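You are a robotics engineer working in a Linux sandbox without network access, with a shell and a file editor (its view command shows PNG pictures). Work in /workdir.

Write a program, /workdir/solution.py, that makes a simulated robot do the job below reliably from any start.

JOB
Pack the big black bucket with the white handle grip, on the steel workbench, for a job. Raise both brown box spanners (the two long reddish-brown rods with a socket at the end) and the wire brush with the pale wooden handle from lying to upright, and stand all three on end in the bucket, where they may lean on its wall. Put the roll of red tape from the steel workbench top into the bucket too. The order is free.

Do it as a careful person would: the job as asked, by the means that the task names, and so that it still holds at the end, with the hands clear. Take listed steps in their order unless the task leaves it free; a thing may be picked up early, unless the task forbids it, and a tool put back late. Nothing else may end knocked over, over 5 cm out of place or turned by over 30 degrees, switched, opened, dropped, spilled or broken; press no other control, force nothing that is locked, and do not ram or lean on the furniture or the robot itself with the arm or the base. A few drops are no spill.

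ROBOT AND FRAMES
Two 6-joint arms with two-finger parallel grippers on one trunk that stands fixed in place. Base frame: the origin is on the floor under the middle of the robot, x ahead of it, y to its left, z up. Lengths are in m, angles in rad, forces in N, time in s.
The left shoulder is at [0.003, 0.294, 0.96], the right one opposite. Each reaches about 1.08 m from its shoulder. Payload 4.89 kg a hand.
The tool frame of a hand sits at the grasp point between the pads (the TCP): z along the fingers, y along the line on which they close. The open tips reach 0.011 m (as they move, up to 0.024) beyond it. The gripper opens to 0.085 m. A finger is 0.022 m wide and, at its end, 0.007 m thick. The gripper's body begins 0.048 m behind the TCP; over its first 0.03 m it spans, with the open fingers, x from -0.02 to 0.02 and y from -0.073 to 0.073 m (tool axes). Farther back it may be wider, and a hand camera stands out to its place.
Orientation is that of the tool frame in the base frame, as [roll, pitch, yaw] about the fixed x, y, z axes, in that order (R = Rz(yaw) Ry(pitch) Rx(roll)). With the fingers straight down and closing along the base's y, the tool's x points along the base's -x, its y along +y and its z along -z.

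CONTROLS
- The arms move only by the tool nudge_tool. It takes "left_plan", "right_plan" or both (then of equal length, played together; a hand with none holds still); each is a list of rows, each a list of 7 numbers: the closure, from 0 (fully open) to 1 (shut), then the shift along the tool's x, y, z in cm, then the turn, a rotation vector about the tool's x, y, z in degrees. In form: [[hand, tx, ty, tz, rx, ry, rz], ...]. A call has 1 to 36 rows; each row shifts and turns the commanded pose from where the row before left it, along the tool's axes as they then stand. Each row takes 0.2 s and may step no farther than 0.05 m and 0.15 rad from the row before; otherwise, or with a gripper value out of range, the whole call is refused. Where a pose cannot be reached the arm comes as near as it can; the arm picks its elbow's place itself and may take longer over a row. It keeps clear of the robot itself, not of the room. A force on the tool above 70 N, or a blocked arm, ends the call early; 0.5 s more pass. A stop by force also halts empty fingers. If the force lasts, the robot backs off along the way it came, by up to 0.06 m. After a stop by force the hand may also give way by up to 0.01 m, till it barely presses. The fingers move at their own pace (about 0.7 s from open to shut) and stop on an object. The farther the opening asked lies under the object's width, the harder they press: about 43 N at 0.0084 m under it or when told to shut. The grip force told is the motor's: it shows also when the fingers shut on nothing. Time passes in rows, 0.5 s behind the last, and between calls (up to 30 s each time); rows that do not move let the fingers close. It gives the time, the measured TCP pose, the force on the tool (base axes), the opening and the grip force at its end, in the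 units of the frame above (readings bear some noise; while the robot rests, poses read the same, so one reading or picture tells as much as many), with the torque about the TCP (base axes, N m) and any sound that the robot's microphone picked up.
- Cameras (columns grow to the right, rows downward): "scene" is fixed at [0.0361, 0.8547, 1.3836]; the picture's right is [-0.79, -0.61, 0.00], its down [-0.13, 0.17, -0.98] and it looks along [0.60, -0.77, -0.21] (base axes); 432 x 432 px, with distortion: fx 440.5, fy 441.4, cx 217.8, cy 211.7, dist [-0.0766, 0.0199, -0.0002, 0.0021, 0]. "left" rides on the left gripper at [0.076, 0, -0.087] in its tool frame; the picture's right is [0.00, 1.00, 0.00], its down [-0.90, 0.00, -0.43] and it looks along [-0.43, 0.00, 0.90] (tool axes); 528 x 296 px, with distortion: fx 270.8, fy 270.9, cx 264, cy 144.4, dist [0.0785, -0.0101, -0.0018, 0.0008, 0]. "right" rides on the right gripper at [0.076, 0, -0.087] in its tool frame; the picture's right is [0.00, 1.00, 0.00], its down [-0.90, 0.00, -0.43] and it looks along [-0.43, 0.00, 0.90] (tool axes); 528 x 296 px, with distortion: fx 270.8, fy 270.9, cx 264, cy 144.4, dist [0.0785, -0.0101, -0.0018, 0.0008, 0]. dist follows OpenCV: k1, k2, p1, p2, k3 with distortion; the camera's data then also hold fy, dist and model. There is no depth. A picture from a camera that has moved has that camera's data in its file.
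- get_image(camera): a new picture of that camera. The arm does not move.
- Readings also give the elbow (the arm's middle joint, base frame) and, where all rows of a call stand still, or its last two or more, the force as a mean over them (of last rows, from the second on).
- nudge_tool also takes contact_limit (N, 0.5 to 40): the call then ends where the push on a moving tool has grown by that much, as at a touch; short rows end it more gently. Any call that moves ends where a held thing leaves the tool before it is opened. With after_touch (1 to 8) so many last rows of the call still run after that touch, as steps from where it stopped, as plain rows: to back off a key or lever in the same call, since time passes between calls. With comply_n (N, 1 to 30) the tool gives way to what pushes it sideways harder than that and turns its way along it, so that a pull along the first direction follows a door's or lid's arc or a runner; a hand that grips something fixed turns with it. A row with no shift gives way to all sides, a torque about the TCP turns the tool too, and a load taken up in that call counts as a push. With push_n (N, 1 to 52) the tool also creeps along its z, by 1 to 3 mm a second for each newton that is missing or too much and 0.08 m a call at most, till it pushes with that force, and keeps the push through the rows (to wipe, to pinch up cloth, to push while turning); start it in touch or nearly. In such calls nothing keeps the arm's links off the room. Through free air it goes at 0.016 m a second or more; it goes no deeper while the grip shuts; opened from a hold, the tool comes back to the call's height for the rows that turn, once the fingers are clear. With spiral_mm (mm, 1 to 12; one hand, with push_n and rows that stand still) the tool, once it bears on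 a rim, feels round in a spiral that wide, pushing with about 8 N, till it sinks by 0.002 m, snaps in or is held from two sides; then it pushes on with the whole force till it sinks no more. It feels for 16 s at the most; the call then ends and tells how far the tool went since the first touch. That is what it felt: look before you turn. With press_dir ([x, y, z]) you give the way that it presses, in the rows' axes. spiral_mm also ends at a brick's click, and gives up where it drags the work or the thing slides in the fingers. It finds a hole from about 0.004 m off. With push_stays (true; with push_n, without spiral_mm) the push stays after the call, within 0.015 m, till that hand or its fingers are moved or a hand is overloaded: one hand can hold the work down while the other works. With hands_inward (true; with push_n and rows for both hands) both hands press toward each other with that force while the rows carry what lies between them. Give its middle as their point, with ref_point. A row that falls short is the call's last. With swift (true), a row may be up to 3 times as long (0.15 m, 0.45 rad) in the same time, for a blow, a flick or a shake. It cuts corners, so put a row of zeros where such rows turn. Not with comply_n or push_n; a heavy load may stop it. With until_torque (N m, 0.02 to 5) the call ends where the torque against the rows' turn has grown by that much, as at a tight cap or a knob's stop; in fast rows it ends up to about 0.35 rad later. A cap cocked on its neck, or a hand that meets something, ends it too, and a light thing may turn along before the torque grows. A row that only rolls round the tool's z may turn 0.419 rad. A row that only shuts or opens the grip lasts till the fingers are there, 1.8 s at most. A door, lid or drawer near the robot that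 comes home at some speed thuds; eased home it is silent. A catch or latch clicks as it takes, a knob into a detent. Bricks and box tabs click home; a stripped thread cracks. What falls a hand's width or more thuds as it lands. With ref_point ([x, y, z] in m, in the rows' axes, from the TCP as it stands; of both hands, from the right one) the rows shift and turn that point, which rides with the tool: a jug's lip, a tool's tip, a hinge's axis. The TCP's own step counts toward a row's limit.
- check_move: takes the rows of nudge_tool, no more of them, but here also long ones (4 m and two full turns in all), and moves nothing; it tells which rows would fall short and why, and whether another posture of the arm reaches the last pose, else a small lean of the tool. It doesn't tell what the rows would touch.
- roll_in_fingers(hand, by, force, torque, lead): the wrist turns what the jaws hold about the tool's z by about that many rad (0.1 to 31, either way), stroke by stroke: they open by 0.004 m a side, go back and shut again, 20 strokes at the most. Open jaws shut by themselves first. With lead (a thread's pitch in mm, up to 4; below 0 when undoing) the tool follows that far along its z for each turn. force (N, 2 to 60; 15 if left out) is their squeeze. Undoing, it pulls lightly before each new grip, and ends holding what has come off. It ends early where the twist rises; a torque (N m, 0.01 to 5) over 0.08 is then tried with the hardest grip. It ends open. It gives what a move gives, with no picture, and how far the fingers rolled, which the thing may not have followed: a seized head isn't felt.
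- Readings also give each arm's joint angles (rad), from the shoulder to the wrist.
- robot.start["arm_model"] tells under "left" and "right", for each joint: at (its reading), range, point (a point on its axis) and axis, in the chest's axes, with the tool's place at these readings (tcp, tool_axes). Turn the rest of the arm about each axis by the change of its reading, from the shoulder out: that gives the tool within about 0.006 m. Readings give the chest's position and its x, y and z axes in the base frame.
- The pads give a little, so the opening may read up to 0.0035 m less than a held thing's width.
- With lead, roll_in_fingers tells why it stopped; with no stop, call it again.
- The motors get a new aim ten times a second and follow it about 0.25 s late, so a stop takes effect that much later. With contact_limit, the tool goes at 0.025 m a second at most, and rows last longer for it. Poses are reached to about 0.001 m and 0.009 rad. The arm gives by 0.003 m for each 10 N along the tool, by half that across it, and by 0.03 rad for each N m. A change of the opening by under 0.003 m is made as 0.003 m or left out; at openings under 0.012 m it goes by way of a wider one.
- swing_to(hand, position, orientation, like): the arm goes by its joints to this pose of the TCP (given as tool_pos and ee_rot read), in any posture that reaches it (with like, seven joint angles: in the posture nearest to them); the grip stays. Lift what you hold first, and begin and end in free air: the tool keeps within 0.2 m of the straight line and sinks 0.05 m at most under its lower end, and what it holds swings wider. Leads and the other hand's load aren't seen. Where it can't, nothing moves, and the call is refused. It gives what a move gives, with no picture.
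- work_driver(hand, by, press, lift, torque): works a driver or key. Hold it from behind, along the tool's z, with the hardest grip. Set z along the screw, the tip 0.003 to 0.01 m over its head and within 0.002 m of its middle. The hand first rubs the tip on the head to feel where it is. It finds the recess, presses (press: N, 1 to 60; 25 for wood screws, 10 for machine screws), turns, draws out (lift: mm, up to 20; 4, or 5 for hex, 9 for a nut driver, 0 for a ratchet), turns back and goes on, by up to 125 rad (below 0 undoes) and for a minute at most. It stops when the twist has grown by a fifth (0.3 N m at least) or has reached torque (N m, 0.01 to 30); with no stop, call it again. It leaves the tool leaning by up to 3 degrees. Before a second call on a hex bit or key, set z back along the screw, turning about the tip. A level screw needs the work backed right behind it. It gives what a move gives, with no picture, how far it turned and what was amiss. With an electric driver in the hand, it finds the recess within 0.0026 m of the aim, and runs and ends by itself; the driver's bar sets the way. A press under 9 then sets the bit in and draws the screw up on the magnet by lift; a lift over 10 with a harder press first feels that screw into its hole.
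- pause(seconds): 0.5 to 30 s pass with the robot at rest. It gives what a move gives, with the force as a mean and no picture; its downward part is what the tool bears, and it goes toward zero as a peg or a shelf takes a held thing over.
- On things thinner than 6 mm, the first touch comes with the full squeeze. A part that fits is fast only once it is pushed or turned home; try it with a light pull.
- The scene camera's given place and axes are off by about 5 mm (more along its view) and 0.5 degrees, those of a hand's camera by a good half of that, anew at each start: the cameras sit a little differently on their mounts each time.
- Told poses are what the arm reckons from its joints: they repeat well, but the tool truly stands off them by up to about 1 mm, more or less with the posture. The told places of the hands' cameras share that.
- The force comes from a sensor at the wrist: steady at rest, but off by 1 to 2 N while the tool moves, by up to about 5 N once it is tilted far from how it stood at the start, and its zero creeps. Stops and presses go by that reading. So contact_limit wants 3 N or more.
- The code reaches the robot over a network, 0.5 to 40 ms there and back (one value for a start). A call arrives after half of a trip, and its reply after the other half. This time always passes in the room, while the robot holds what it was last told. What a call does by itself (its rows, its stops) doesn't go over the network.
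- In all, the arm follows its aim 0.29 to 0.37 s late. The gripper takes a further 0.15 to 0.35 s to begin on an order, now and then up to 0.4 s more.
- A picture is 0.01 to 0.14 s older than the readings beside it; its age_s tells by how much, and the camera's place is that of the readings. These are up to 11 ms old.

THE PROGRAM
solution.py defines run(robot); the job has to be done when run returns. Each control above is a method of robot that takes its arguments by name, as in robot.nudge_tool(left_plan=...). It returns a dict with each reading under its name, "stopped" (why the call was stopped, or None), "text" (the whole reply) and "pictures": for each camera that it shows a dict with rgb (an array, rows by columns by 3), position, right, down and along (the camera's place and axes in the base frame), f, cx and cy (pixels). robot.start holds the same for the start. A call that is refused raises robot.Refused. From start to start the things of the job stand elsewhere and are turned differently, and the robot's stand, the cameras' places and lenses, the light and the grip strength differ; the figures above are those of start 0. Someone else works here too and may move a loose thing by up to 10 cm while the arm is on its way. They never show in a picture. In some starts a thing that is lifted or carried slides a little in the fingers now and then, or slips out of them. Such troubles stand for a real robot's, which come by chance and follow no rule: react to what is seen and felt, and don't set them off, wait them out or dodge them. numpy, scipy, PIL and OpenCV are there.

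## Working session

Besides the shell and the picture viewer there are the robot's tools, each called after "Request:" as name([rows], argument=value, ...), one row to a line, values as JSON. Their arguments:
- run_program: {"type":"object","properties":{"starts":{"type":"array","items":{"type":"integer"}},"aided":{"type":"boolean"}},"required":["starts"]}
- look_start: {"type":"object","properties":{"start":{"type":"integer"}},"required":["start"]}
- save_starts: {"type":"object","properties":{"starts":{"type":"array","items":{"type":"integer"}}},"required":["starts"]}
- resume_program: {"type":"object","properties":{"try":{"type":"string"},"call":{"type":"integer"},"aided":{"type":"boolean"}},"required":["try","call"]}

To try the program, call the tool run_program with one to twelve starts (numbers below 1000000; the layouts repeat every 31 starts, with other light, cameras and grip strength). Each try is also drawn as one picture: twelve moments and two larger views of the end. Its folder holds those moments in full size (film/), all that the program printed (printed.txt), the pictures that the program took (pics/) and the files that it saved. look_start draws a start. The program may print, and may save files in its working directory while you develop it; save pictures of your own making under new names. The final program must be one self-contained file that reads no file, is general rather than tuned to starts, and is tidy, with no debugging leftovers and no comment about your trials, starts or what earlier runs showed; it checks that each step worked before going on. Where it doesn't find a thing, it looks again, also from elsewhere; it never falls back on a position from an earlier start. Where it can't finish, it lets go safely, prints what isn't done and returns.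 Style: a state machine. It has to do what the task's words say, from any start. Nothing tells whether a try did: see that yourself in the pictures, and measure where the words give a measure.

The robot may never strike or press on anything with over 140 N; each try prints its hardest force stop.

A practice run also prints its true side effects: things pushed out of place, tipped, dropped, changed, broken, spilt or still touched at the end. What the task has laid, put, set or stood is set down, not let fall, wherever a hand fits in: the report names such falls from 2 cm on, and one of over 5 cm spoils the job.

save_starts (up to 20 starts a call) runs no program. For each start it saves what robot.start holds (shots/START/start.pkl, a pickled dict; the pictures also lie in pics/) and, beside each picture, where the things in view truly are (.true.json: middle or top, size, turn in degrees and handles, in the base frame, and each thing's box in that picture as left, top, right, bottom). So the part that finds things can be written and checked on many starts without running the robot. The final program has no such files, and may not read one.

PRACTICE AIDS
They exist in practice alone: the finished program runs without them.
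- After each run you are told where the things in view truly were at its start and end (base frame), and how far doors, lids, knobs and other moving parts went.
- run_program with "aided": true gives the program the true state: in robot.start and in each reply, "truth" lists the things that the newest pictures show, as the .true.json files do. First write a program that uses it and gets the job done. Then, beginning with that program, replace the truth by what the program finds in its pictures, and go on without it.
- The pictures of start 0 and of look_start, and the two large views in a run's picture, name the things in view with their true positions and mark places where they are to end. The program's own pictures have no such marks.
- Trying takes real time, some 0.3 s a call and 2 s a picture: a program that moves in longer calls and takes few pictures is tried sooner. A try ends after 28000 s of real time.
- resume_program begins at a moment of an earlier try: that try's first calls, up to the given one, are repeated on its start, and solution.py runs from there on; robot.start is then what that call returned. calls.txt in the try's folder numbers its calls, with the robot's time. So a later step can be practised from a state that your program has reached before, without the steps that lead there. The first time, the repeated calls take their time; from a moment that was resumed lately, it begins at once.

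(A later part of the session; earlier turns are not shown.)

```bash
cd /workdir; cat dev/job.py
```

```text
class Bench:
    """What lies on the bench, and the choice of how to take it and where to put it down."""

    def __init__(self, room):
        self.room = room
        self.front = room.bucket[0] - FLOOR_RADIUS      # the bucket stands at the front edge
        strip = grid(self.front + np.arange(0.01, 0.2, 0.01), np.arange(-0.8, 0.8, 0.01), BENCH).reshape(-1, 3)
        self.strip = strip[np.abs(strip[:, 1] - room.bucket[1]) > 0.16]
        self.corners = [self.front - 0.05, room.bucket[1] - 1.15], [self.front + 0.42, room.bucket[1] + 0.45]
        self.things = []
        self.free = None        # tells how far points are from everything but these things
        self.misses = []        # grasps that came to nothing

    def missed(self, thing):
        return [grasp for grasp in self.misses if np.linalg.norm(grasp.thing.centre - thing.centre) < 0.015]

    def take_stock(self, views, wanted):
        """Find the wanted things in the views; returns whether all are there."""
        self.things = []
        for kind, count in wanted.items():
            found = find(kind, views, *self.corners, self.strip)
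            self.things += sorted(found, key=lambda thing: 0.06 * len(self.missed(thing)) - thing.score)[:count]
        self.free = Clutter(views, *self.corners, self.strip).apart_from(self.things)
        return len(self.things) == sum(wanted.values())

    def others(self, thing):
        return [other for other in self.things if other is not thing]

    def swap(self, thing, new):
        self.things[self.things.index(thing)] = new

    def finger_room(self, grasp):
        points = grasp.fingers()
        return min([self.free(points).min()] + [other.distance(points).min() for other in self.others(grasp.thing)])

    def overhang(self, arm, poses, held=None):
        """How far low parts of the arm, and of what it holds, reach over things of unknown height."""
        centres, radii, _ = arm.body(poses, arm.width)
        depths = ((radii - self.free(centres)) * (centres[..., 2] - radii < CLUTTER + 0.025)).ravel()
        if held:
            depths = np.r_[depths, (held.shape.radius - self.free(held.spheres(poses))).ravel()]
        return max(depths.max(), 0.0)

    def merit(self, grasp):
        """Room for the arm and the fingers, and a liking for the usual grip and for one that has not failed."""
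        shape, (heading, tilt) = grasp.shape, grasp.pose[3:]
        repeats = sum(np.abs((miss.pose - grasp.pose) * [1, 1, 0, 0.001, 0]).max() < 0.012 for miss in self.missed(grasp.thing))
        rank = shape.to_carry.index(grasp.place) if grasp.place in shape.to_carry else 0
        return (min(grasp.room, 0.05) + 3 * min(self.finger_room(grasp), 0.008) - 0.4 * self.overhang(grasp.arm, grasp.pose[None])
                - 0.005 * rank - 0.005 * shape.openings.index(grasp.opening) - 0.04 * repeats
                - 2e-4 * abs(tilt - shape.tilt) - 2e-5 * abs(heading - 180))

    def grasps(self, arm, thing, packing):
        """The grasps that the arm can make, the best first."""
        grasps = self.room.grasps(arm, thing, packing)
        for grasp in grasps:
            if self.finger_room(grasp) < 0.005:
                grasp.opening = thing.shape.openings[1]
        return sorted(grasps, key=lambda grasp: -self.merit(grasp))

    def spots(self, thing):
        """Free places on the bench for a thing, with their ratings, the best first."""
        rated = []
        for x, y, heading in product(self.front + np.arange(0.04, 0.18, 0.015), self.room.bucket[1] - np.arange(0.22, 0.8, 0.03),
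                                     (0,) if thing.shape is TAPE else (55, 70, 85, 270, 285, 300)):
            spot = thing.at((x, y), heading)
            line, radius = spot.line(), thing.shape.radius
            gap = min(self.free(line).min() - radius, self.free(spot.centre) - 0.035)
            apart = min([other.distance(line).min() for other in self.others(thing)]
                        + [bucket_distance(line, self.room.bucket).min() - 0.015])
            period = 360 if thing.kind == "brush" else 180
            turn = abs((heading - thing.heading + period / 2) % period - period / 2)
            if line[:, 0].min() - self.front - radius > 0.008 and apart > 0.03:
                rating = min(gap, 0.025) + 0.3 * min(x - self.front, 0.1) + 0.3 * min(apart, 0.05)
                rated.append((rating - 0.015 * np.linalg.norm(spot.centre - thing.centre) - 1e-4 * turn, spot))
        return sorted(rated, key=lambda pair: -pair[0])

    def ease(self, packer, spot):
        """The room that the packing arm has at a thing there, even if it ends up a little farther away."""
        def best(thing):
            ways = [(210, TAPE_TILT), (240, TAPE_TILT)] if shape is TAPE else [(0, ROD_TILT)]
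            return max(Grasp(packer, thing, *way, shape.to_raise, shape.openings[0]).choose_approach(self.room).room for way in ways)

        shape = spot.shape
        room = min(best(spot), 0.05)
        farther = spot.centre + 0.012 * flat(heading_of(spot.centre - packer.base))
        return room if room > 0.025 and best(spot.at(farther, spot.heading)) > 0.012 else None

    def relay(self, arm, packer, thing):
        """A grasp for this arm and a spot where the packing arm gets at the thing, or None."""
        grasps = self.grasps(arm, thing, False)[:8]
        merits = [self.merit(grasp) for grasp in grasps]
        best, choice = -1.0, None
        for rating, spot in self.spots(thing) if grasps else ():
            if rating + 0.05 + merits[0] < best + 0.003:
                break
            ease = self.ease(packer, spot)
            for grasp, merit in zip(grasps, merits) if ease else ():
                if rating + ease + merit <= best:
                    break
                turns = {"tape": (0, *(h - grasp.back for h in (180, 150, 210))), "brush": (0,), "spanner": (0, 180)}[thing.kind]
                targets = [grasp.of(spot.at(spot.centre, spot.heading + turn), self.room) for turn in turns]
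                targets = [target for target in targets if target.room > 0.025]
                if targets:
                    target = min(targets, key=lambda t: abs(t.pose[3] - grasp.pose[3]))
                    value = rating + ease + merit - 1e-4 * abs(target.pose[3] - grasp.pose[3])
                    if value > best:
                        best, choice = value, (grasp, target.thing)
        return choice


WANTED = Counter(tape=1, brush=1, spanner=2)    # in the order of packing: the hand needs the whole bucket for the tape
PARKED = {"left": pose([0.42, 0.45, 1.34], 180, 0), "right": pose([0.36, -0.56, 1.3], 180, 0)}
SIDES = (-60, 90, 15)       # of the bucket, for the rods in their order
CAMERA = np.array([0.076, 0.0, -0.087])
PATIENCE = 30               # setbacks and changes of plan


class Setback(Exception):
    """A step has not worked."""


class Job:
    """The state machine: each state is a method that returns the next one.

    Only the left arm reaches into the bucket. What it cannot take where it lies is first relayed to a spot where it can."""

    def __init__(self, robot):
        self.robot = robot
        self.left, self.right = Arm(robot, "left"), Arm(robot, "right")
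        self.room = self.bench = None
        self.grasp = self.spot = None   # spot: where the thing is to be relayed to
        self.way_out = []               # back to free air, for the hand that has the grasp
        self.released = Counter()       # let go in the bucket
        self.carried = Counter()        # on its way there since the last look into it
        self.packed = Counter()         # seen in it
        self.views = []
        self.setbacks = self.searches = 0

    def run(self):
        state = self.locate_bucket
        while state:
            self.note(state.__name__)
            try:
                state = state()
            except (Setback, self.robot.Refused) as trouble:
                print("Setback:", trouble)
                self.setbacks += 1
                state = self.recover if self.setbacks < PATIENCE + 3 else self.let_go if state != self.let_go else None
        self.report()

    def note(self, *words):
        pass

    def peek(self, grasp):
        pass

    # Steps that the states share.

    def go(self, arm, *ways, **options):
        if not arm.move(*ways, **options):
            raise Setback(arm.stopped or "the %s hand fell short of its goal" % arm.name)

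    def travel(self, arm, goal, held=None):
        ways = self.room.route(arm, arm.pose, goal, held)
        if not ways:
            raise Setback("no free way for the %s hand" % arm.name)
        self.go(arm, *ways)

    def park(self, arm):
        if np.linalg.norm(arm.pose[:3] - PARKED[arm.name][:3]) > 0.02:
            self.travel(arm, PARKED[arm.name])

    def look_from(self, arm, place, heading, tilt):
        self.park(self.right if arm is self.left else self.left)
        self.travel(arm, arm.within_reach(pose(place, heading, tilt)))
        return arm.look()

    def leave(self):
        ways, self.way_out = self.way_out, self.way_out[-1:]
        self.go(self.grasp.arm, *ways, step=0.025)
        self.way_out = []

    def holds(self):
        low, high = self.grasp.shape.widths
        return self.grasp.arm.closure == 1 and low < self.grasp.arm.width < high

    def check_hold(self):
        if not self.holds():
            raise Setback("the %s is not in the fingers" % self.grasp.thing.kind)

    def check_seat(self):
        """See how a rod sits in the hand now; returns by how many degrees it has turned there since the last look."""
        self.check_hold()
        grasp = self.grasp
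        if grasp.shape in (TAPE, BRUSH_ON_SIDE):
            self.peek(grasp)
            return 0.0
        centre, slant, fit = sit_in_hand(grasp.arm.look(), grasp)
        self.note("seat %.0f fit %.2f" % (slant - grasp.pose[4], fit), np.round(1000 * (centre - grasp.centre)))
        turn = abs(slant - grasp.slant)
        if fit > 0.4 and turn >= 6:
            grasp.centre, grasp.slant = centre, slant
        self.peek(grasp, False)
        return turn if fit > 0.4 and turn >= 6 else 0.0

    def set_down(self, spot):
        """Lay what the hand holds on the bench below it, and draw back."""
        arm = self.grasp.arm
        self.check_seat()
        target = self.grasp.laying(spot, self.room)
        self.way_out = [target.over]
        self.go(arm, target.lifted, step=0.02)
        for force in (7, 15):
            arm.move(shifted(target.pose, -0.008 * UP), step=0.01, contact_limit=force)
            self.note("laid", np.round(arm.pose - target.pose, 4), bool(arm.stopped), arm.width)
            self.check_hold()
            if arm.pose[2] - target.pose[2] < 0.015:
                arm.open_to(target.opening)
                self.way_out.insert(0, target.near)
                return self.leave()
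        raise Setback("the %s does not come down on the bench" % spot.kind)

    def way_in(self):
        """The poses that take what the left hand holds into the bucket."""
        grasp = self.grasp
        if grasp.shape is TAPE:
            ways, room = self.room.tape_way(grasp)
        else:
            liked = SIDES[min(len(self.room.standing), 2)]
            options = [self.room.rod_way(grasp, side, grasp.shape.lean + more)
                       for side in sorted(range(-105, 121, 15), key=lambda s: abs(s - liked)) for more in (0, -3)]
            ways, room = max(options, key=lambda option: min(option[1], 0.006))
        self.note("way", np.round(ways[-1], 3), "room %.3f" % room)
        if room < 0.002 or grasp.slant < grasp.pose[4] - 11:
            raise Setback("the %s does not go into the bucket the way it is held" % grasp.thing.kind)
        return ways

    def report(self):
        missing = WANTED - self.packed
        leaning = [foot for foot, top in self.room.standing if (top - foot)[2] < 0.8 * np.linalg.norm(top - foot)] if self.room else []
        if missing:
            print("Not done, not seen in the bucket:", ", ".join(missing.elements()))
        if leaning:
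            print("Not done: %d of the tools in the bucket lean too far." % len(leaning))
        if not missing and not leaning:
            print("Done: the tape lies in the bucket, and the brush and both spanners stand in it.")

    # The states.

    def locate_bucket(self):
        for y in (0.36, 0.6, 0.12):
            self.go(self.left, self.left.within_reach(pose([0.58, y, 1.37], 180, 8)))
            centre, score = find_bucket(self.left.look(), np.array([0.7, y]), 0.25)
            self.note("bucket", centre, score)
            if score > 0.33:
                self.room = Room(centre)
                self.bench = Bench(self.room)
                return self.inspect
        raise Setback("the bucket is not to be seen")

    def inspect(self):
        """Look into the bucket from two sides: where it stands and what is in it."""
        self.left.open_to(OPENING)
        views, centres = [], []
        for heading in (45, 300):
            camera = self.room.bucket + [-0.02, 0, 1.48]
            views.append(self.look_from(self.left, camera - axes_of(pose(camera, heading, 25)) @ CAMERA, heading, 25))
            centre, score = find_bucket(views[-1], self.room.bucket, 0.13)
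            self.note("bucket", centre, score)
            centres += [centre] * (score > 0.33)
        if not centres:
            self.room = None
            raise Setback("the bucket is no longer where it was")
        self.room.bucket = np.mean(centres, 0)
        contents, seen, rods = Contents(views, self.room.bucket), Counter(), []
        expected = (self.released | self.packed) + self.carried
        for shape in (TAPE, BRUSH, SPANNER, SPANNER):
            if seen[shape.kind] < expected[shape.kind]:
                place, score = contents.tape() if shape is TAPE else contents.rod(shape)
                self.note("contents", shape.kind, np.round(place, 3).tolist(), "%.2f" % score)
                if score > 0.38:
                    seen[shape.kind] += 1
                    if shape is TAPE:
                        self.room.tape = place
                    else:
                        rods.append(place)
        if len(rods) >= len(self.room.standing):
            self.room.standing = rods
        self.packed, self.carried = self.packed | seen, Counter()
        return self.survey if WANTED - self.packed else self.finish

    def survey(self):
        front, y = self.bench.front, self.room.bucket[1]
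        self.views = [self.look_from(self.right, [front + 0.05, y + dy, 1.24], 180, 6) for dy in (-0.8, -0.56, -0.33)]
        complete = self.bench.take_stock(self.views, WANTED - self.packed)
        self.note("things", ["%s %.0f s%.2f" % (t, t.heading, t.score) for t in self.bench.things])
        return self.choose if complete else self.search

    def search(self):
        """Look from other places for what the survey has not shown."""
        front, y, wanted = self.bench.front, self.room.bucket[1], WANTED - self.packed
        views = [self.look_from(self.right, [front + 0.1, y + dy, 1.3], 180, -4) for dy in (-0.95, -0.68, -0.44)]
        views += [self.look_from(self.left, [front + 0.05, y + dy, 1.36], 180, 0) for dy in (-0.2, 0.25)]
        if not self.bench.take_stock(views, wanted):
            self.bench.take_stock(views + self.views, wanted)
        self.note("things", ["%s %.0f s%.2f" % (t, t.heading, t.score) for t in self.bench.things])
        return self.choose

    def choose(self):
        """Plan for the tape first, then for the rod with room round it that has failed least."""
        def rank(thing):
            gap = min([other.distance(thing.line()).min() for other in self.bench.others(thing)], default=1.0)
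            return thing.shape is not TAPE, len(self.bench.missed(thing)), gap < 0.03 and -thing.score, thing.kind, thing.centre[0]

        if self.setbacks >= PATIENCE:
            return self.finish
        for thing in sorted(self.bench.things, key=rank):
            if self.plan(thing):
                return self.approach
        self.searches += 1
        return self.inspect if self.searches < 3 else self.finish

    def plan(self, thing):
        """Choose the next grasp of a thing: one to pack it or else one to relay it."""
        direct = self.bench.grasps(self.left, thing, True)
        choice = (direct[0], None) if direct else None
        if not direct or self.bench.finger_room(direct[0]) < 0.002 or len(self.bench.missed(thing)) % 3 == 2:
            choice = self.bench.relay(self.right, self.left, thing) or choice or self.bench.relay(self.left, self.left, thing)
        if choice:
            self.grasp, self.spot = choice
            g = self.grasp
            self.note("plan", g.arm.name, thing, LIE.get(g.shape, ""), np.round(g.pose, 3), "place", g.place, "open", g.opening, "room %.3f fingers %.3f" % (g.room, self.bench.finger_room(g)), "->", self.spot, self.spot and self.spot.heading)
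        return bool(choice)

    def approach(self):
        """Go over the thing and look whether it still lies as it did."""
        grasp, bench = self.grasp, self.bench
        arm, thing = grasp.arm, grasp.thing
        self.park(self.right if arm is self.left else self.left)
        arm.open_to(grasp.opening)
        self.travel(arm, grasp.over)
        view = arm.look()
        same = find_again(thing, view, bench.strip, close=False)
        near = [found for found in find(thing.kind, [view], thing.centre - 0.13, thing.centre + 0.13, bench.strip)
                if all(other.distance(found.line()).mean() > 0.005 for other in bench.others(thing))]
        self.note("over", same and "%s %.0f s%.2f" % (same, same.heading, same.score), ["%s %.0f s%.2f" % (t, t.heading, t.score) for t in near])
        if same and not (near and near[0].score > same.score + 0.1):
            bench.swap(thing, same)
            self.grasp = grasp.of(same, self.room)
            return self.grip
        if not near:
            bench.misses.append(grasp)
            raise Setback("the %s is no longer there" % thing)
        self.setbacks += 1
        bench.swap(thing, near[0])
        return self.choose

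    def grip(self):
        grasp, arm = self.grasp, self.grasp.arm
        self.bench.misses.append(grasp)
        self.way_out = [grasp.over]
        self.go(arm, grasp.near, step=0.01, contact_limit=6)
        thing = find_again(grasp.thing, arm.look(), self.bench.strip, close=True)
        self.note("close", thing and "%s %s %.0f s%.2f" % (thing, np.round(1000 * (thing.centre - grasp.thing.centre)), thing.heading, thing.score))
        if not thing:
            raise Setback("the %s is no longer there" % grasp.thing)
        self.bench.swap(grasp.thing, thing)
        grasp = self.grasp = grasp.of(thing, self.room)
        self.way_out = [grasp.near, grasp.over]
        arm.move(grasp.near, grasp.pose, step=0.01, contact_limit=5)
        if np.linalg.norm(arm.pose[:3] - grasp.pose[:3]) > 0.008:
            raise Setback("the fingers met something at the %s" % thing)
        arm.open_to(0)
        self.note("width", arm.width)
        self.check_hold()
        self.bench.misses.pop()
        return self.relay if self.spot else self.carry

    def relay(self):
        """Move the thing along the bench, low over it where the way is known to be free."""
        grasp, bench, arm = self.grasp, self.bench, self.grasp.arm
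        target = grasp.of(self.spot, self.room)
        low = [grasp.lifted, target.lifted]
        if self.room.clearance(arm, low, arm.width, grasp) > 0.025 and bench.overhang(arm, sample(low), grasp) < 0.01:
            self.note("low")
            self.way_out = []
            self.go(arm, grasp.lifted, step=0.025)
            self.check_hold()
            self.go(arm, target.lifted, step=0.03)
        else:
            self.leave()
            self.check_hold()
            self.travel(arm, target.over, grasp)
        self.set_down(self.spot)
        thing = find_again(self.spot, arm.look(), bench.strip, close=False)
        if not thing:
            raise Setback("the %s is not where it was laid" % self.spot.kind)
        bench.swap(grasp.thing, thing)
        direct = bench.grasps(self.left, thing, True)
        if not direct:
            raise Setback("the left hand does not get at the %s" % thing)
        self.grasp, self.spot = direct[0], None
        return self.approach

    def carry(self):
        """Bring the thing over the bucket, a rod upright."""
        self.carried = Counter([self.grasp.thing.kind])
        self.leave()
        self.check_seat()
        self.travel(self.left, self.way_in()[0], self.grasp)
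        return self.insert

    def insert(self):
        grasp, arm = self.grasp, self.left
        turned = self.check_seat()
        entry, middle, *rest = self.way_in()
        if turned:
            self.travel(arm, entry, grasp)
        self.way_out = [entry]
        self.go(arm, middle, step=0.01, contact_limit=6)
        if self.check_seat():
            return self.insert_anew
        self.way_out = [middle, entry]
        beyond = shifted(rest[-1], -(0.006 if grasp.shape is TAPE else 0.03) * UP)
        arm.move(*rest, beyond, step=0.01, contact_limit=4)
        self.note("set", np.round(arm.pose - rest[-1], 4), bool(arm.stopped), arm.width, arm.reading["left_wrist_force"])
        self.peek(grasp)
        self.check_hold()
        if arm.pose[2] - rest[-1][2] > 0.028 or not (arm.stopped or grasp.shape is TAPE):
            raise Setback("the %s does not come down on the bucket's bottom" % grasp.thing.kind)
        return self.release

    def insert_anew(self):
        """A rod has turned in the fingers on its way down: draw it out and start from the entry that suits it now."""
        self.setbacks += 1
        self.leave()
        self.travel(self.left, self.way_in()[0], self.grasp)
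        return self.insert if self.setbacks < PATIENCE else self.recover

    def release(self):
        grasp, arm = self.grasp, self.left
        arm.open_to(0.072 if grasp.shape is TAPE else grasp.shape.openings[0])
        self.released, self.carried = (self.released | self.packed) + self.carried, Counter()
        foot, top = arm.position + grasp.ends() @ arm.axes.T - self.room.bucket
        if grasp.shape is TAPE:
            self.room.tape = foot
        else:
            self.room.standing.append((foot, top))
            back = shifted(arm.pose, -0.06 * arm.axes[:, 2])
            self.way_out = [back, shifted(back, 0.15 * UP)]
        self.leave()
        return self.inspect

    def recover(self):
        """Get the hand back into free air and empty, then look again."""
        if not self.room:
            return self.locate_bucket if self.setbacks < PATIENCE else None
        if self.grasp:
            grasp, arm = self.grasp, self.grasp.arm
            arm.rest()
            if arm.closure == 1 and not self.holds():
                arm.open_to(grasp.opening)
            if self.way_out:
                self.leave()
            if arm.pose[2] < CLUTTER + 0.05:
                self.go(arm, arm.within_reach(shifted(arm.pose, (CLUTTER + 0.08 - arm.pose[2]) * UP)), step=0.025)
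            if self.holds():
                self.travel(arm, grasp.laying(grasp.thing, self.room).over, grasp)
                self.set_down(grasp.thing)
        if self.setbacks >= PATIENCE:
            return self.finish
        return self.survey if self.grasp and not self.carried and not self.released - self.packed else self.inspect

    def let_go(self):
        """The last resort: lower what is held until it rests on something, and open the hand."""
        if self.grasp and self.holds():
            arm = self.grasp.arm
            arm.move(shifted(arm.pose, (BENCH + 0.02 - arm.pose[2]) * UP), step=0.01, contact_limit=7)
            arm.open_to(self.grasp.opening)
            arm.move(shifted(arm.pose, 0.15 * UP), step=0.01, contact_limit=7)
        return None

    def finish(self):
        self.park(self.left)
        self.park(self.right)
        return None


def run(robot):
    Job(robot).run()
```

```bash
cd /workdir; cat dev/log.py; cat dev/show.py; ls runs | tail -20; cat runs/015_start7/log.txt | cut -c1-200 | head -220
```

```text
import pickle as _pk, traceback as _tb
np.set_printoptions(suppress=True, precision=4, linewidth=200)
_K={'box spanner':'spanner','wire brush':'brush','insulating tape':'tape','bucket':'bucket'}
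import builtins as _bi
_LOG=[]
def print(*a): _LOG.append(' '.join(str(x) for x in a))
class _Spy:
    def __init__(s,r): s._r=r; s.n=0; s.t=0; s.truth=[]; s.shots=[]; s.last=r.start; s.known={}
    def __getattr__(s,k):
        v=getattr(s._r,k)
        if k in('start','Refused') or not callable(v): return v
        def f(**kw):
            o=v(**kw); s.n+=1; s.t=o.get('time',s.t)
            if 'time' in o: s.last=o
            if o.get('stopped') and 'contact_limit' not in kw: print('   !! call',s.n,'t',s.t,'stopped:',o['stopped'])
            snd=[l for l in o.get('text','').split('\n') if 'sound' in l or 'heard' in l or 'thud' in l]
            if snd: print('   ~~ call',s.n,snd)
            if k=='get_image':
                s.truth=[t for t in o.get('truth') or [] if t['name'] in _K]
                c=kw['camera']
                if c!='scene': s.shots.append(dict(n=s.n,cam=c,pic=o['pictures'][c],pos=np.array(s.last[c+'_tool_pos']),axes=Rotation.from_euler('xyz',s.last[c+'_ee_rot']).as_matrix(),width=s.last[c+'_gripper_width'],truth=s.truth,state=s.state))
                for t in s.truth:
                    key=(tuple(t['centre']),t['yaw'],t['tilt'])
                    old=s.known.setdefault(t['name'],[])
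                    if not any(np.abs(np.array(key[0])-o_[0]).max()<0.003 and abs(key[2]-o_[2])<2 for o_ in old):
                        old.append(key); print('      T',s.n,_K[t['name']],t['centre'],'yaw',t['yaw'],'tilt',t['tilt'],t['foot_top_z'])
            return o
        return f
class DevJob(Job):
    def __init__(s,robot): s.spy=_Spy(robot); s.spy.state=''; Job.__init__(s,s.spy); s.aided='truth' in robot.start
    def note(s,*w):
        if len(w)==1: s.spy.state=w[0]
        print('[%d %.0fs]'%(s.spy.n,s.spy.t),*w)
    def peek(s,g,look=True):
        if not s.aided: return
        a=g.arm
        if look: a.look()
        for t in s.spy.truth:
            if _K[t['name']]==g.thing.kind:
                d=(np.array(t['centre'])-a.position)@a.axes-g.centre
                if g.thing.kind=='brush': d-=np.cross(g.forward,[0,1,0])*(g.shape.level-.02)
                h=t['foot_top_z'][1]-t['foot_top_z'][0]
                if np.linalg.norm(d)<0.06: print('      in hand off',np.round(d*1000),'along %.0f'%(1000*d@g.forward),'tilt',t['tilt'],'h %.3f'%h,'expected %.0f'%abs(a.pose[4]-g.slant))
LIE={BRUSH_ON_BACK:'BACK',BRUSH_ON_SIDE:'SIDE'}
def run(robot):
    j=DevJob(robot)
    try: j.run()
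    except Exception: _tb.print_exc(); print(_tb.format_exc())
    _pk.dump(j.spy.shots,open('shots.pkl','wb'))
    open('log.txt','w').write('\n'.join(_LOG)+'\n')
    _bi.print('packed',sum(j.packed.values()),'setbacks',j.setbacks,'CRASH' if any('Traceback' in l for l in _LOG) else '')
import sys,pickle,numpy as np,cv2
from PIL import Image
# show.py run n n n ...   (picture call numbers) ; g=gamma
run=sys.argv[1]; S=pickle.load(open(f'runs/{run}/shots.pkl','rb'))
args=sys.argv[2:]; g=[float(a[2:]) for a in args if a.startswith('g=')]; g=g[0] if g else 1
ns=[int(a) for a in args if '=' not in a]
if not ns: print([(s['n'],s['cam'][0],s['state']) for s in S]); sys.exit()
ims=[]
for n in ns:
    s=min(S,key=lambda s:abs(s['n']-n)); im=(255*(np.array(s['pic']['rgb'])/255.)**(1/g)).astype(np.uint8).copy()
    cv2.putText(im,'%d %s %s'%(s['n'],s['cam'],s['state']),(3,14),0,0.45,(0,255,0)); ims.append(im)
w=2 if len(ims)<=4 else 3
while len(ims)%w: ims.append(ims[0]*0)
Image.fromarray(np.vstack([np.hstack(ims[i:i+w]) for i in range(0,len(ims),w)])).save('v/a.png')
006_start9
007_start0
008_start0
009_start0
010_start0
011_start0
012_start1
012_start2
012_start3
012_start4
012_start5
012_start6
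013_start2
014_start2
015_start11
015_start13
015_start15
015_start3
015_start7
015_start8
[0 0s] locate_bucket
      T 2 spanner [0.76, -0.415, 0.865] yaw -90.0 tilt 0 [0.849, 0.881]
      T 2 bucket [0.66, 0.36, 0.982] yaw -90.0 tilt 0 [0.85, 1.115]
      T 2 spanner [0.76, -0.085, 0.865] yaw -90.0 tilt 0 [0.849, 0.881]
      T 2 brush [0.615, -0.164, 0.87] yaw 79.0 tilt 0 [0.85, 0.89]
      T 2 tape [0.609, 0.105, 0.859] yaw 170.0 tilt 0 [0.85, 0.869]
[2 2s] bucket [0.6566 0.3578 0.    ] 0.6214070805782981
[2 2s] inspect
[6 12s] bucket [0.6631 0.3643 0.    ] 0.6509432593718534
[9 23s] bucket [0.665  0.3577 0.    ] 0.5980909284937541
[9 23s] survey
[16 34s] things ['tape at (0.61, 0.10) 0 s0.70', 'brush at (0.61, -0.17) 80 s0.88', 'spanner at (0.76, -0.42) 90 s0.71', 'spanner at (0.76, -0.09) 90 s0.69']
[16 34s] choose
[16 34s] plan right tape at (0.61, 0.10)  [  0.61    0.102   0.875 165.      0.   ] place 0.0 open 0.08 room 0.054 fingers 0.027 -> tape at (0.69, -0.01) 0
[16 34s] approach
[19 40s] over tape at (0.61, 0.10) 0 s0.75 ['tape at (0.61, 0.10) 0 s0.75']
[19 40s] grip
[21 46s] close tape at (0.61, 0.10) [1. 0. 0.] 0 s0.75
[23 51s] width 0.0592
[23 51s] relay
[23 51s] low
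   !! call 25 t 54.5 stopped: stopped in row 5 (right hand): the held thing left the tool; the commanded pose is now the measured one
Setback: stopped in row 5 (right hand): the held thing left the tool; the commanded pose is now the measured one
[25 54s] recover
[28 59s] survey
      T 30 tape [0.671, 0.024, 0.859] yaw 167.0 tilt 0 [0.85, 0.869]
[34 66s] things ['tape at (0.67, 0.02) 0 s0.67', 'brush at (0.61, -0.17) 80 s0.87', 'spanner at (0.76, -0.42) 90 s0.71', 'spanner at (0.76, -0.09) 89 s0.67']
[34 66s] choose
[34 66s] plan left tape at (0.67, 0.02)  [  0.673   0.021   0.875 255.    -14.   ] place 0.0 open 0.08 room 0.024 fingers 0.028 -> None None
[34 66s] approach
[38 76s] over tape at (0.67, 0.02) 0 s0.84 ['tape at (0.67, 0.02) 0 s0.82']
[38 76s] grip
[40 83s] close tape at (0.67, 0.02) [-1. -0.  0.] 0 s0.82
[42 88s] width 0.0579
[42 88s] carry
      T 44 tape [0.672, 0.023, 1.049] yaw 166.0 tilt 0 [1.04, 1.059]
      in hand off [-1.  0.  0.] along -1 tilt 0 h 0.019 expected 0
[44 90s] way [  0.642   0.34    0.891 153.     20.5  ] room 0.005
[45 94s] insert
      T 46 tape [0.615, 0.345, 1.183] yaw 64.0 tilt 34 [1.159, 1.207]
      in hand off [-0.  0. -0.] along -0 tilt 34 h 0.048 expected 35
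[46 94s] way [  0.642   0.34    0.891 153.     20.5  ] room 0.005
      T 48 tape [0.634, 0.344, 0.979] yaw 64.0 tilt 34 [0.954, 1.003]
      in hand off [ 0. -0. -0.] along 0 tilt 34 h 0.049 expected 34
[49 108s] set [ 0.0003  0.0003 -0.0004 -0.2145  0.0119] True 0.0576 [0.3, 0.1, 1.2]
      T 50 tape [0.634, 0.344, 0.878] yaw 63.0 tilt 34 [0.854, 0.902]
      in hand off [ 0. -0. -0.] along 0 tilt 34 h 0.048 expected 35
[50 108s] release
[52 113s] inspect
      T 55 tape [0.638, 0.343, 0.863] yaw 63.0 tilt 0 [0.854, 0.873]
[55 119s] bucket [0.6624 0.3642 0.    ] 0.6400329160922349
[58 129s] bucket [0.6666 0.3574 0.    ] 0.6232961652733542
[58 129s] contents tape [-0.021, -0.018, 0.871] 0.85
[58 129s] survey
[65 140s] things ['brush at (0.61, -0.17) 80 s0.88', 'spanner at (0.76, -0.42) 90 s0.72', 'spanner at (0.76, -0.09) 89 s0.69']
[65 140s] choose
[65 140s] plan right spanner at (0.76, -0.42)  [ 0.76  -0.424  0.879 90.    20.   ] place 0.0 open 0.032 room 0.268 fingers 0.006 -> spanner at (0.69, -0.37) 450
[65 140s] approach
[68 147s] over spanner at (0.76, -0.42) 90 s0.85 ['spanner at (0.76, -0.42) 90 s0.84']
[68 147s] grip
[70 154s] close spanner at (0.76, -0.42) [ 0. -0.  0.] 90 s0.88
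[72 158s] width 0.0184
[72 158s] relay
      T 75 spanner [0.687, -0.366, 1.055] yaw -90.0 tilt 1 [1.037, 1.072]
[75 161s] seat -0 fit 0.96 [-0.  0.  2.]
      in hand off [4. 0. 1.] along 4 tilt 1 h 0.035 expected 0
[77 168s] laid [-0.0007 -0.0001 -0.0003  0.1147 -0.1184] True 0.0184
      T 80 spanner [0.686, -0.365, 0.865] yaw -90.0 tilt 0 [0.849, 0.881]
[80 172s] approach
[84 184s] over spanner at (0.69, -0.37) 450 s0.83 ['spanner at (0.69, -0.37) 90 s0.83']
[84 184s] grip
[86 190s] close spanner at (0.69, -0.37) [-1. -0.  0.] 450 s0.77
[88 195s] width 0.0184
[88 195s] carry
      T 90 spanner [0.662, -0.333, 1.055] yaw -90.0 tilt 0 [1.04, 1.07]
[90 198s] seat 4 fit 0.83 [-4.  0.  3.]
      in hand off [-7. -0. -6.] along -10 tilt 0 h 0.030 expected 0
[90 198s] way [  0.7     0.299   1.036 120.    -36.   ] room 0.008
[91 205s] insert
      T 92 spanner [0.637, 0.351, 1.35] yaw 120.0 tilt 86 [1.194, 1.505]
[92 205s] seat 4 fit 0.90 [-6.  0.  5.]
      in hand off [-7.  0. -7.] along -10 tilt 86 h 0.311 expected 86
[92 205s] way [  0.7     0.299   1.036 120.    -36.   ] room 0.008
      T 94 spanner [0.682, 0.331, 1.147] yaw 118.0 tilt 82 [0.991, 1.303]
[94 214s] seat -2 fit 0.89 [-2.  0.  4.]
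      in hand off [-4. -0. -4.] along -5 tilt 82 h 0.312 expected 82
[95 221s] set [ 0.0006  0.0003 -0.006   0.0986 -0.0964] True 0.0184 [-1.1, -0.5, -1.1]
      T 96 spanner [0.705, 0.292, 1.008] yaw 120.0 tilt 76 [0.853, 1.162]
      in hand off [-4. -0. -4.] along -6 tilt 76 h 0.309 expected 76
[96 221s] release
[98 224s] inspect
      T 101 spanner [0.706, 0.287, 1.007] yaw 118.0 tilt 74 [0.854, 1.16]
[101 230s] bucket [0.6644 0.3633 0.    ] 0.646236423386366
[104 240s] bucket [0.667  0.3572 0.    ] 0.6460386772877844
[104 240s] contents tape [-0.024, -0.015, 0.871] 0.81
[104 240s] contents spanner [[0.021, -0.032, 0.86], [0.068, -0.12, 1.137]] 0.86
[104 240s] survey
[111 252s] things ['brush at (0.61, -0.17) 80 s0.88', 'spanner at (0.76, -0.09) 90 s0.71']
[111 252s] choose
[111 252s] plan right brush at (0.61, -0.17)  [ 0.608 -0.198  0.891 80.2   20.   ] place -0.028 open 0.05 room 0.233 fingers 0.019 -> brush at (0.66, 0.02) 70
[111 252s] approach
[114 260s] over brush at (0.61, -0.17) 80 s0.85 ['brush at (0.61, -0.17) 80 s0.85']
[114 260s] grip
[116 267s] close brush at (0.61, -0.17) [ 0. -0.  0.] 80 s0.85
[118 272s] width 0.0192
[118 272s] relay
[118 272s] low
      T 121 brush [0.659, 0.025, 0.955] yaw 70.0 tilt 3 [0.929, 0.982]
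[121 275s] seat 2 fit 0.78 [ 5. -0.  4.]
      in hand off [ 4. -0.  3.] along 4 tilt 3 h 0.053 expected 0
[123 281s] laid [-0.0002 -0.0005 -0.0006  0.2698  0.6265] True 0.0192
      T 126 brush [0.658, 0.024, 0.87] yaw 70.0 tilt 0 [0.85, 0.89]
[126 285s] approach
[130 295s] over brush at (0.65, 0.02) 70 s0.89 ['brush at (0.65, 0.02) 70 s0.89']
[130 295s] grip
[132 301s] close brush at (0.66, 0.02) [ 1. -0.  0.] 70 s0.79
[134 306s] width 0.02
[134 306s] carry
      T 136 brush [0.658, 0.024, 1.06] yaw 70.0 tilt 1 [1.038, 1.081]
[136 308s] seat 0 fit 0.77 [ 7. -0. 10.]
      in hand off [5. 1. 4.] along 7 tilt 1 h 0.043 expected 0
[136 308s] way [  0.666   0.433   1.035 270.    -33.   ] room 0.011
[137 316s] insert
      T 138 brush [0.638, 0.382, 1.312] yaw -88.0 tilt 87 [1.178, 1.446]
[138 316s] seat -0 fit 0.81 [-0. -0. 10.]
      in hand off [ 5. -1.  4.] along 7 tilt 87 h 0.268 expected 87
[138 316s] way [  0.666   0.433   1.035 270.    -33.   ] room 0.011
      T 140 brush [0.666, 0.393, 1.109] yaw -91.0 tilt 79 [0.974, 1.243]
[140 325s] seat -0 fit 0.82 [ 2. -0.  7.]
      in hand off [ 5. -0.  4.] along 6 tilt 79 h 0.269 expected 79
[141 331s] set [-0.0004 -0.0025  0.0099  0.268  -0.5753] True 0.02 [1.8, 0.9, 0.3]
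      T 142 brush [0.665, 0.441, 0.986] yaw -90.0 tilt 77 [0.853, 1.12]
      in hand off [-1.  0.  7.] along 4 tilt 77 h 0.267 expected 74
[142 331s] release
[144 335s] inspect
      T 147 brush [0.665, 0.418, 0.986] yaw -90.0 tilt 87 [0.852, 1.12]
[147 344s] bucket [0.6642 0.3642 0.    ] 0.6659588567547249
[150 354s] bucket [0.6668 0.3574 0.    ] 0.656083691648503
[150 354s] contents tape [-0.021, -0.018, 0.871] 0.81
[150 354s] contents brush [[0.001, 0.059, 0.859], [0.009, 0.057, 1.112]] 0.93
[150 354s] contents spanner [[0.019, -0.029, 0.86], [0.072, -0.116, 1.136]] 0.82
[150 354s] survey
[157 367s] things ['spanner at (0.76, -0.09) 89 s0.68']
[157 367s] choose
[157 367s] plan right spanner at (0.76, -0.09)  [ 0.76  -0.087  0.879 89.2   20.   ] place 0.0 open 0.032 room 0.145 fingers 0.006 -> spanner at (0.66, -0.04) 85
[157 367s] approach
[160 373s] over spanner at (0.76, -0.09) 90 s0.79 ['spanner at (0.76, -0.09) 90 s0.80']
[160 373s] grip
[162 379s] close spanner at (0.76, -0.09) [0. 0. 0.] 90 s0.80
[164 383s] width 0.0184
[164 383s] relay
      T 167 spanner [0.657, -0.037, 1.055] yaw -95.0 tilt 0 [1.039, 1.07]
[167 387s] seat 2 fit 1.06 [-0.  0. -0.]
      in hand off [2. 0. 1.] along 2 tilt 0 h 0.031 expected 0
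[169 393s] laid [ 0.0003 -0.001   0.      0.0899 -0.1183] True 0.0184
      T 172 spanner [0.657, -0.039, 0.865] yaw -95.0 tilt 0 [0.849, 0.881]
[172 397s] approach
[176 407s] over spanner at (0.66, -0.03) 85 s0.87 ['spanner at (0.66, -0.03) 85 s0.86']
[176 407s] grip
[178 414s] close spanner at (0.66, -0.03) [ 1. -0.  0.] 85 s0.75
[180 418s] width 0.0184
[180 418s] carry
   !! call 181 t 419.5 stopped: stopped in row 5 (left hand): the held thing left the tool; the commanded pose is now the measured one
Setback: stopped in row 5 (left hand): the held thing left the tool; the commanded pose is now the measured one
[181 420s] recover
[184 424s] inspect
      T 187 spanner [0.65, -0.038, 0.865] yaw -95.0 tilt 36 [0.842, 0.887]
[187 428s] bucket [0.6647 0.364  0.    ] 0.6548684154626642
[190 438s] bucket [0.6666 0.3572 0.    ] 0.6342993414545184
[190 438s] contents tape [-0.024, -0.015, 0.871] 0.82
[190 438s] contents brush [[0.001, 0.055, 0.859], [0.007, 0.059, 1.112]] 0.88
[190 438s] contents spanner [[0.019, -0.029, 0.86], [0.072, -0.116, 1.136]] 0.82
[190 438s] contents spanner [[-0.036, 0.02, 0.86], [0.026, -0.069, 1.134]] 0.00
[190 438s] survey
[197 451s] things ['spanner at (0.65, -0.04) 85 s0.88']
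[197 451s] choose
[197 451s] plan left spanner at (0.65, -0.04)  [ 0.647 -0.066  0.879 85.4   40.   ] place -0.025 open 0.032 room 0.058 fingers 0.006 -> None None
[197 451s] approach
[201 461s] over spanner at (0.65, -0.03) 85 s0.74 ['spanner at (0.65, -0.03) 86 s0.73']
[201 461s] grip
[203 467s] close spanner at (0.65, -0.03) [-1.  0.  0.] 85 s0.85
[205 471s] width 0.0184
[205 471s] carry
      T 207 spanner [0.618, -0.014, 1.055] yaw -95.0 tilt 36 [1.033, 1.077]
[207 474s] seat 2 fit 0.96 [-4.  0.  5.]
      in hand off [-4.  0. -3.] along -5 tilt 36 h 0.044 expected 0
[207 474s] way [  0.74    0.341   1.037 165.    -39.   ] room 0.000
Setback: the spanner does not go into the bucket the way it is held
[207 474s] recover
      T 210 spanner [0.617, -0.013, 1.055] yaw -95.0 tilt 41 [1.032, 1.077]
[210 476s] seat 4 fit 0.94 [-5.  0.  5.]
      in hand off [-4. -0. -3.] along -5 tilt 41 h 0.045 expected 0
[212 482s] laid [-0.      0.0002  0.0005  0.1555  0.2789] True 0.0184
[214 486s] inspect
[217 490s] bucket [0.6641 0.3652 0.    ] 0.6595305723746095
[220 500s] bucket [0.6667 0.3577 0.    ] 0.6394646659218952
[220 500s] contents tape [-0.021, -0.018, 0.871] 0.80
[220 500s] contents brush [[0.001, 0.057, 0.859], [0.009, 0.057, 1.112]] 0.92
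[220 500s] contents spanner [[0.021, -0.031, 0.86], [0.07, -0.118, 1.137]] 0.86
[220 500s] contents spanner [[-0.049, 0.012, 0.859], [0.072, -0.098, 1.104]] 0.00
[220 500s] survey
[227 515s] things ['spanner at (0.65, -0.04) 85 s0.88']
[227 515s] choose
[227 515s] plan left spanner at (0.65, -0.04)  [ 0.647 -0.067  0.879 84.8   40.   ] place -0.025 open 0.032 room 0.062 fingers 0.006 -> None None
[227 515s] approach
[231 524s] over spanner at (0.65, -0.03) 85 s0.62 []
[231 524s] grip
[233 531s] close spanner at (0.65, -0.03) [ 1. -0.  0.] 85 s0.85
[235 535s] width 0.0184
[235 535s] carry
      T 237 spanner [0.621, -0.014, 1.054] yaw -95.0 tilt 35 [1.031, 1.077]
[237 538s] seat 2 fit 0.96 [-4. -0.  5.]
      in hand off [-4.  1. -3.] along -5 tilt 35 h 0.046 expected 0
[237 538s] way [  0.732   0.323   1.037 150.    -39.   ] room -0.002
Setback: the spanner does not go into the bucket the way it is held
[237 538s] recover
[240 539s] seat 2 fit 0.98 [-4. -0.  5.]
      in hand off [-4.  1. -3.] along -5 tilt 35 h 0.046 expected 0
[242 546s] laid [-0.001  -0.0003  0.     -0.2578  0.2789] True 0.0184
[244 550s] inspect
```

```bash
cd /workdir; cat dev/t20.py; grep -h -A1 "seat" runs/015_start*/log.txt | grep -v "^--" | paste - - | awk '{print}' | cut -c1-150 | awk 'NR%1==0' | grep -E "seat -?([5-9]|[1-9][0-9])" | head -50
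```

```text
# offline planning on the 31 layouts with true places
import pickle,json,time,sys
exec(open('solution.py').read().split('import pickle as _pk')[0])
class Rb: start=pickle.load(open('shots/1/start.pkl','rb'))
L=Arm(Rb,'left');Rr=Arm(Rb,'right')
SH={'box spanner':SPANNER,'wire brush':BRUSH,'insulating tape':TAPE}
def truth(s):
    T={}
    for c in ['scene','left','right']:
        for t in json.load(open(f'shots/{s}/pics/000_{c}.true.json'))['things']: T[(t['name'],tuple(t['centre']))]=t
    return np.array([t['centre'][:2]+[0] for t in T.values() if t['name']=='bucket'][0]),[Thing(SH[t['name']],t['centre'],0 if 'tape' in t['name'] else t['yaw']%360) for t in T.values() if t['name'] in SH]
if __name__=='__main__':
  for s in range(0,31,3):
    B,th=truth(s); room=Room(B); b=Bench(room); b.things=th; b.free=lambda p:np.maximum(B[0]+.17-p[...,0],0); o='%d'%s; t0=time.time()
    for t in sorted(th,key=lambda t:('tbs'.index(t.kind[0]),t.centre[0])):
        r=b.relay(Rr,L,t)
        o+=' |%s'%t.kind[0]+(' h%.0f t%.0f p%.0f>%.2f %.2f h%.0f'%(*r[0].pose[3:],1000*r[0].place,*(r[1].centre-B)[:2],r[0].of(r[1],room).pose[3]) if r else ' NONE')
        b.things=b.others(t)
    print(o,'%.1fs'%(time.time()-t0))
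  room=Room(np.array([.71,.36,0])); room.tape=np.array([-.03,-.017,0])
  for sh in (SPANNER,BRUSH,BRUSH_ON_BACK):
    for turn in (-10,0,15):
        g=Grasp(L,Thing(sh,(0,0)),0,40,sh.to_raise,.044); c=g.centre+g.forward*sh.to_raise; g.slant+=turn; g.centre=c-g.forward*sh.to_raise
        print(sh.kind,turn,[int(1000*room.rod_way(g,s,sh.lean)[1]) for s in range(-105,121,15)])
[97 228s] seat 6 fit 0.72 [4. 0. 4.]	      in hand off [-1.  0.  2.] along -0 tilt 6 h 0.069 expected 0
[180 403s] seat 22 fit 0.57 [-6.  0. 27.]	      in hand off [  4.   0. -27.] along -22 tilt 0 h 0.032 expected 23
[91 211s] seat -10 fit 0.78 [-3.  0. 12.]	      in hand off [  1.  -0. -11.] along -5 tilt 82 h 0.311 expected 73
[97 225s] seat -10 fit 0.78 [ 4.  0. -1.]	      in hand off [  2.  -1. -10.] along -3 tilt 85 h 0.312 expected 76
[103 238s] seat -10 fit 0.80 [ 4.  0. -1.]	      in hand off [  3.   0. -10.] along -3 tilt 85 h 0.312 expected 76
[109 251s] seat -10 fit 0.79 [ 4.  0. -1.]	      in hand off [  3.  -1. -11.] along -3 tilt 85 h 0.312 expected 76
[115 264s] seat -8 fit 0.81 [ 3.  0. -0.]	      in hand off [  6.  -0. -10.] along -1 tilt 86 h 0.312 expected 82
[204 472s] seat 8 fit 0.69 [-9.  0.  6.]	      in hand off [10.  1. -5.] along 3 tilt 2 h 0.033 expected 7
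[72 160s] seat 6 fit 0.73 [ 3. -0.  8.]	      in hand off [5. 0. 3.] along 5 tilt 4 h 0.060 expected 0
[146 326s] seat 10 fit 0.80 [-4. -0.  1.]	      in hand off [ 7. -0.  2.] along 6 tilt 72 h 0.041 expected 11
```

```bash
cd /workdir; grep -n -E "Setback|plan |over |close |things" runs/015_start13/log.txt | cut -c1-220 | head -80; grep -n -B8 -A6 "close None" runs/015_start8/log.txt | cut -c1-200
```

```text
12:[16 34s] things ['tape at (0.60, 0.11) 0 s0.69', 'brush at (0.60, -0.11) 263 s0.78', 'spanner at (0.76, -0.47) 90 s0.76', 'spanner at (0.72, -0.11) 98 s0.67']
14:[16 34s] plan right tape at (0.60, 0.11)  [  0.602   0.112   0.875 300.    -28.   ] place 0.0 open 0.08 room 0.050 fingers 0.016 -> tape at (0.66, -0.09) 0
16:[19 43s] over tape at (0.61, 0.12) 0 s0.79 ['tape at (0.61, 0.12) 0 s0.79']
18:[21 51s] close tape at (0.61, 0.11) [ 3. -5.  0.] 0 s0.46
27:[35 81s] over tape at (0.66, -0.09) 0 s0.71 ['tape at (0.66, -0.09) 0 s0.71']
29:[37 87s] close tape at (0.66, -0.08) [3. 3. 0.] 0 s0.60
34:Setback: stopped in row 9 (left hand): the held thing left the tool; the commanded pose is now the measured one
41:[56 129s] things ['tape at (0.67, -0.07) 0 s0.67', 'brush at (0.60, -0.11) 266 s0.75', 'spanner at (0.76, -0.47) 90 s0.75', 'spanner at (0.72, -0.11) 98 s0.60']
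43:[56 129s] plan left tape at (0.67, -0.07)  [  0.668  -0.066   0.875 195.    -14.   ] place 0.0 open 0.08 room 0.020 fingers 0.015 -> None None
45:[60 140s] over tape at (0.67, -0.07) 0 s0.67 ['tape at (0.67, -0.06) 0 s0.67']
47:[62 147s] close tape at (0.67, -0.06) [0. 3. 0.] 0 s0.54
69:[87 204s] things ['brush at (0.60, -0.11) 266 s0.78', 'spanner at (0.76, -0.47) 90 s0.77', 'spanner at (0.72, -0.11) 98 s0.68']
71:[87 204s] plan right brush at (0.60, -0.11)  [  0.597  -0.086   0.891 266.     20.   ] place -0.028 open 0.05 room 0.115 fingers 0.037 -> brush at (0.66, -0.39) 270
73:[90 212s] over brush at (0.60, -0.11) 266 s0.76 ['brush at (0.60, -0.11) 266 s0.75']
75:[92 219s] close brush at (0.60, -0.11) [-1.  0.  0.] 267 s0.72
84:[106 250s] over brush at (0.66, -0.39) 269 s0.81 ['brush at (0.66, -0.39) 269 s0.81']
86:[108 258s] close brush at (0.66, -0.39) [-1.  0.  0.] 269 s0.78
91:Setback: stopped in row 9 (left hand): the held thing left the tool; the commanded pose is now the measured one
100:[127 301s] things ['brush at (0.70, -0.40) 264 s0.53', 'spanner at (0.72, -0.11) 98 s0.65', 'spanner at (0.76, -0.47) 90 s0.60']
102:[127 301s] plan right spanner at (0.72, -0.11)  [ 0.719 -0.107  0.879 97.8   20.   ] place 0.0 open 0.032 room 0.104 fingers 0.009 -> spanner at (0.68, -0.03) 70
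104:[130 309s] over spanner at (0.72, -0.11) 98 s0.62 ['spanner at (0.72, -0.13) 98 s0.62']
106:[132 315s] close spanner at (0.72, -0.11) [-2. -0.  0.] 98 s0.78
115:[146 344s] over spanner at (0.68, -0.02) 70 s0.85 ['spanner at (0.68, -0.02) 70 s0.85']
117:[148 350s] close spanner at (0.68, -0.02) [-0.  0.  0.] 69 s0.79
143:[173 412s] things ['brush at (0.70, -0.40) 264 s0.52', 'spanner at (0.76, -0.47) 90 s0.67']
145:[173 412s] plan right brush at (0.70, -0.40)  [  0.703  -0.375   0.891 264.2    20.   ] place -0.028 open 0.05 room 0.266 fingers 0.011 -> brush at (0.68, -0.39) 270
147:[176 420s] over None ['brush at (0.72, -0.41) 266 s0.53']
149:[176 420s] plan right spanner at (0.76, -0.47)  [  0.758  -0.469   0.879 270.4    20.   ] place 0.0 open 0.032 room 0.266 fingers 0.005 -> spanner at (0.66, -0.33) 450
151:[179 423s] over spanner at (0.76, -0.47) 90 s0.73 ['spanner at (0.76, -0.47) 90 s0.74']
153:[181 430s] close spanner at (0.76, -0.47) [-1. -0.  0.] 90 s0.87
158:Setback: stopped in row 8 (right hand): the held thing left the tool; the commanded pose is now the measured one
162:[193 448s] things ['brush at (0.71, -0.40) 265 s0.54', 'spanner at (0.76, -0.47) 90 s0.68']
164:[193 448s] plan right brush at (0.71, -0.40) BACK [ 0.712 -0.376  0.878 85.2    5.   ] place -0.028 open 0.05 room 0.288 fingers 0.006 -> brush at (0.69, -0.39) 270
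166:[196 456s] over brush at (0.71, -0.39) 266 s0.45 ['brush at (0.71, -0.39) 266 s0.45']
168:[198 462s] close None
169:Setback: the brush at (0.71, -0.39) is no longer there
172:[206 474s] things ['brush at (0.70, -0.40) 264 s0.51', 'spanner at (0.76, -0.47) 90 s0.63']
174:[206 474s] plan right brush at (0.70, -0.40)  [  0.702  -0.375   0.891 264.2    20.   ] place -0.028 open 0.05 room 0.266 fingers 0.014 -> brush at (0.68, -0.39) 270
176:[209 480s] over None ['brush at (0.72, -0.41) 265 s0.55']
178:[209 480s] plan right spanner at (0.76, -0.47)  [  0.761  -0.469   0.879 270.4    20.   ] place 0.0 open 0.032 room 0.266 fingers 0.006 -> spanner at (0.66, -0.33) 450
180:[212 483s] over spanner at (0.77, -0.47) 90 s0.74 ['spanner at (0.77, -0.47) 90 s0.74']
182:[214 490s] close spanner at (0.77, -0.47) [0. 0. 0.] 91 s0.88
191:[228 518s] over spanner at (0.66, -0.32) 450 s0.78 ['spanner at (0.66, -0.33) 90 s0.78']
193:[230 525s] close spanner at (0.66, -0.32) [-2.  0.  0.] 451 s0.79
220:[255 589s] things ['brush at (0.70, -0.40) 264 s0.51']
222:[255 589s] plan right brush at (0.70, -0.40)  [ 0.703 -0.375  0.891 84.2    5.   ] place -0.028 open 0.034 room 0.288 fingers 0.007 -> brush at (0.68, -0.39) 270
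224:[258 596s] over None ['brush at (0.71, -0.39) 266 s0.47']
226:[258 596s] plan right brush at (0.71, -0.39) BACK [  0.716  -0.357   0.878 266.     20.   ] place -0.028 open 0.05 room 0.266 fingers 0.008 -> brush at (0.68, -0.39) 270
228:[261 605s] over brush at (0.72, -0.41) 266 s0.59 ['brush at (0.72, -0.41) 266 s0.59']
230:[263 611s] close brush at (0.72, -0.41) [0. 0. 0.] 266 s0.52
240:[277 639s] over brush at (0.67, -0.38) 269 s0.76 ['brush at (0.67, -0.38) 269 s0.75']
242:[279 647s] close brush at (0.67, -0.38) [-1. -0.  0.] 269 s0.72
93-[101 238s] survey
94-[108 250s] things ['spanner at (0.81, -0.47) 75 s0.79', 'spanner at (0.86, -0.13) 90 s0.68']
95-[108 250s] choose
96-[108 250s] plan right spanner at (0.81, -0.47)  [  0.809  -0.491   0.879 254.6     5.   ] place -0.02 open 0.044 room 0.288 fingers 0.021 -> spanner at (0.76, -0.33) 465
97-[108 250s] approach
98-[111 255s] over spanner at (0.81, -0.47) 75 s0.79 ['spanner at (0.81, -0.47) 75 s0.79']
99-[111 255s] grip
100-      T 113 spanner [0.768, -0.441, 0.865] yaw -105.0 tilt 0 [0.849, 0.881]
101:[113 262s] close None
102-Setback: the spanner at (0.81, -0.47) is no longer there
103-[113 262s] recover
104-[115 264s] survey
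105-      T 117 spanner [0.747, -0.424, 0.865] yaw -104.0 tilt 72 [0.844, 0.885]
106-[121 271s] things ['spanner at (0.75, -0.42) 76 s0.88', 'spanner at (0.86, -0.13) 90 s0.70']
107-[121 271s] choose
```

```bash
cd /workdir; grep -E "T [0-9]+ brush" runs/015_start13/log.txt; python3 dev/show.py 015_start13 169 171 176 196 198 261 263 277 279
```

```text
      T 2 brush [0.606, -0.111, 0.87] yaw -97.0 tilt 0 [0.85, 0.89]
      T 31 brush [0.598, -0.113, 0.87] yaw -94.0 tilt 0 [0.85, 0.89]
      T 97 brush [0.662, -0.391, 1.059] yaw -90.0 tilt 6 [1.025, 1.094]
      T 102 brush [0.659, -0.395, 0.87] yaw -91.0 tilt 0 [0.85, 0.89]
      T 117 brush [0.713, -0.404, 0.868] yaw -96.0 tilt 178 [0.845, 0.891]
      T 268 brush [0.675, -0.39, 0.953] yaw -93.0 tilt 178 [0.93, 0.975]
      T 273 brush [0.675, -0.39, 0.868] yaw -92.0 tilt 178 [0.845, 0.891]
      T 283 brush [0.649, -0.36, 1.058] yaw -91.0 tilt 178 [1.033, 1.082]
      T 285 brush [0.63, 0.31, 1.311] yaw 15.0 tilt 85 [1.177, 1.445]
      T 287 brush [0.674, 0.314, 1.112] yaw -168.0 tilt 93 [0.978, 1.246]
      T 289 brush [0.714, 0.324, 0.987] yaw -168.0 tilt 99 [0.853, 1.121]
      T 294 brush [0.732, 0.326, 0.985] yaw -170.0 tilt 106 [0.851, 1.118]
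```

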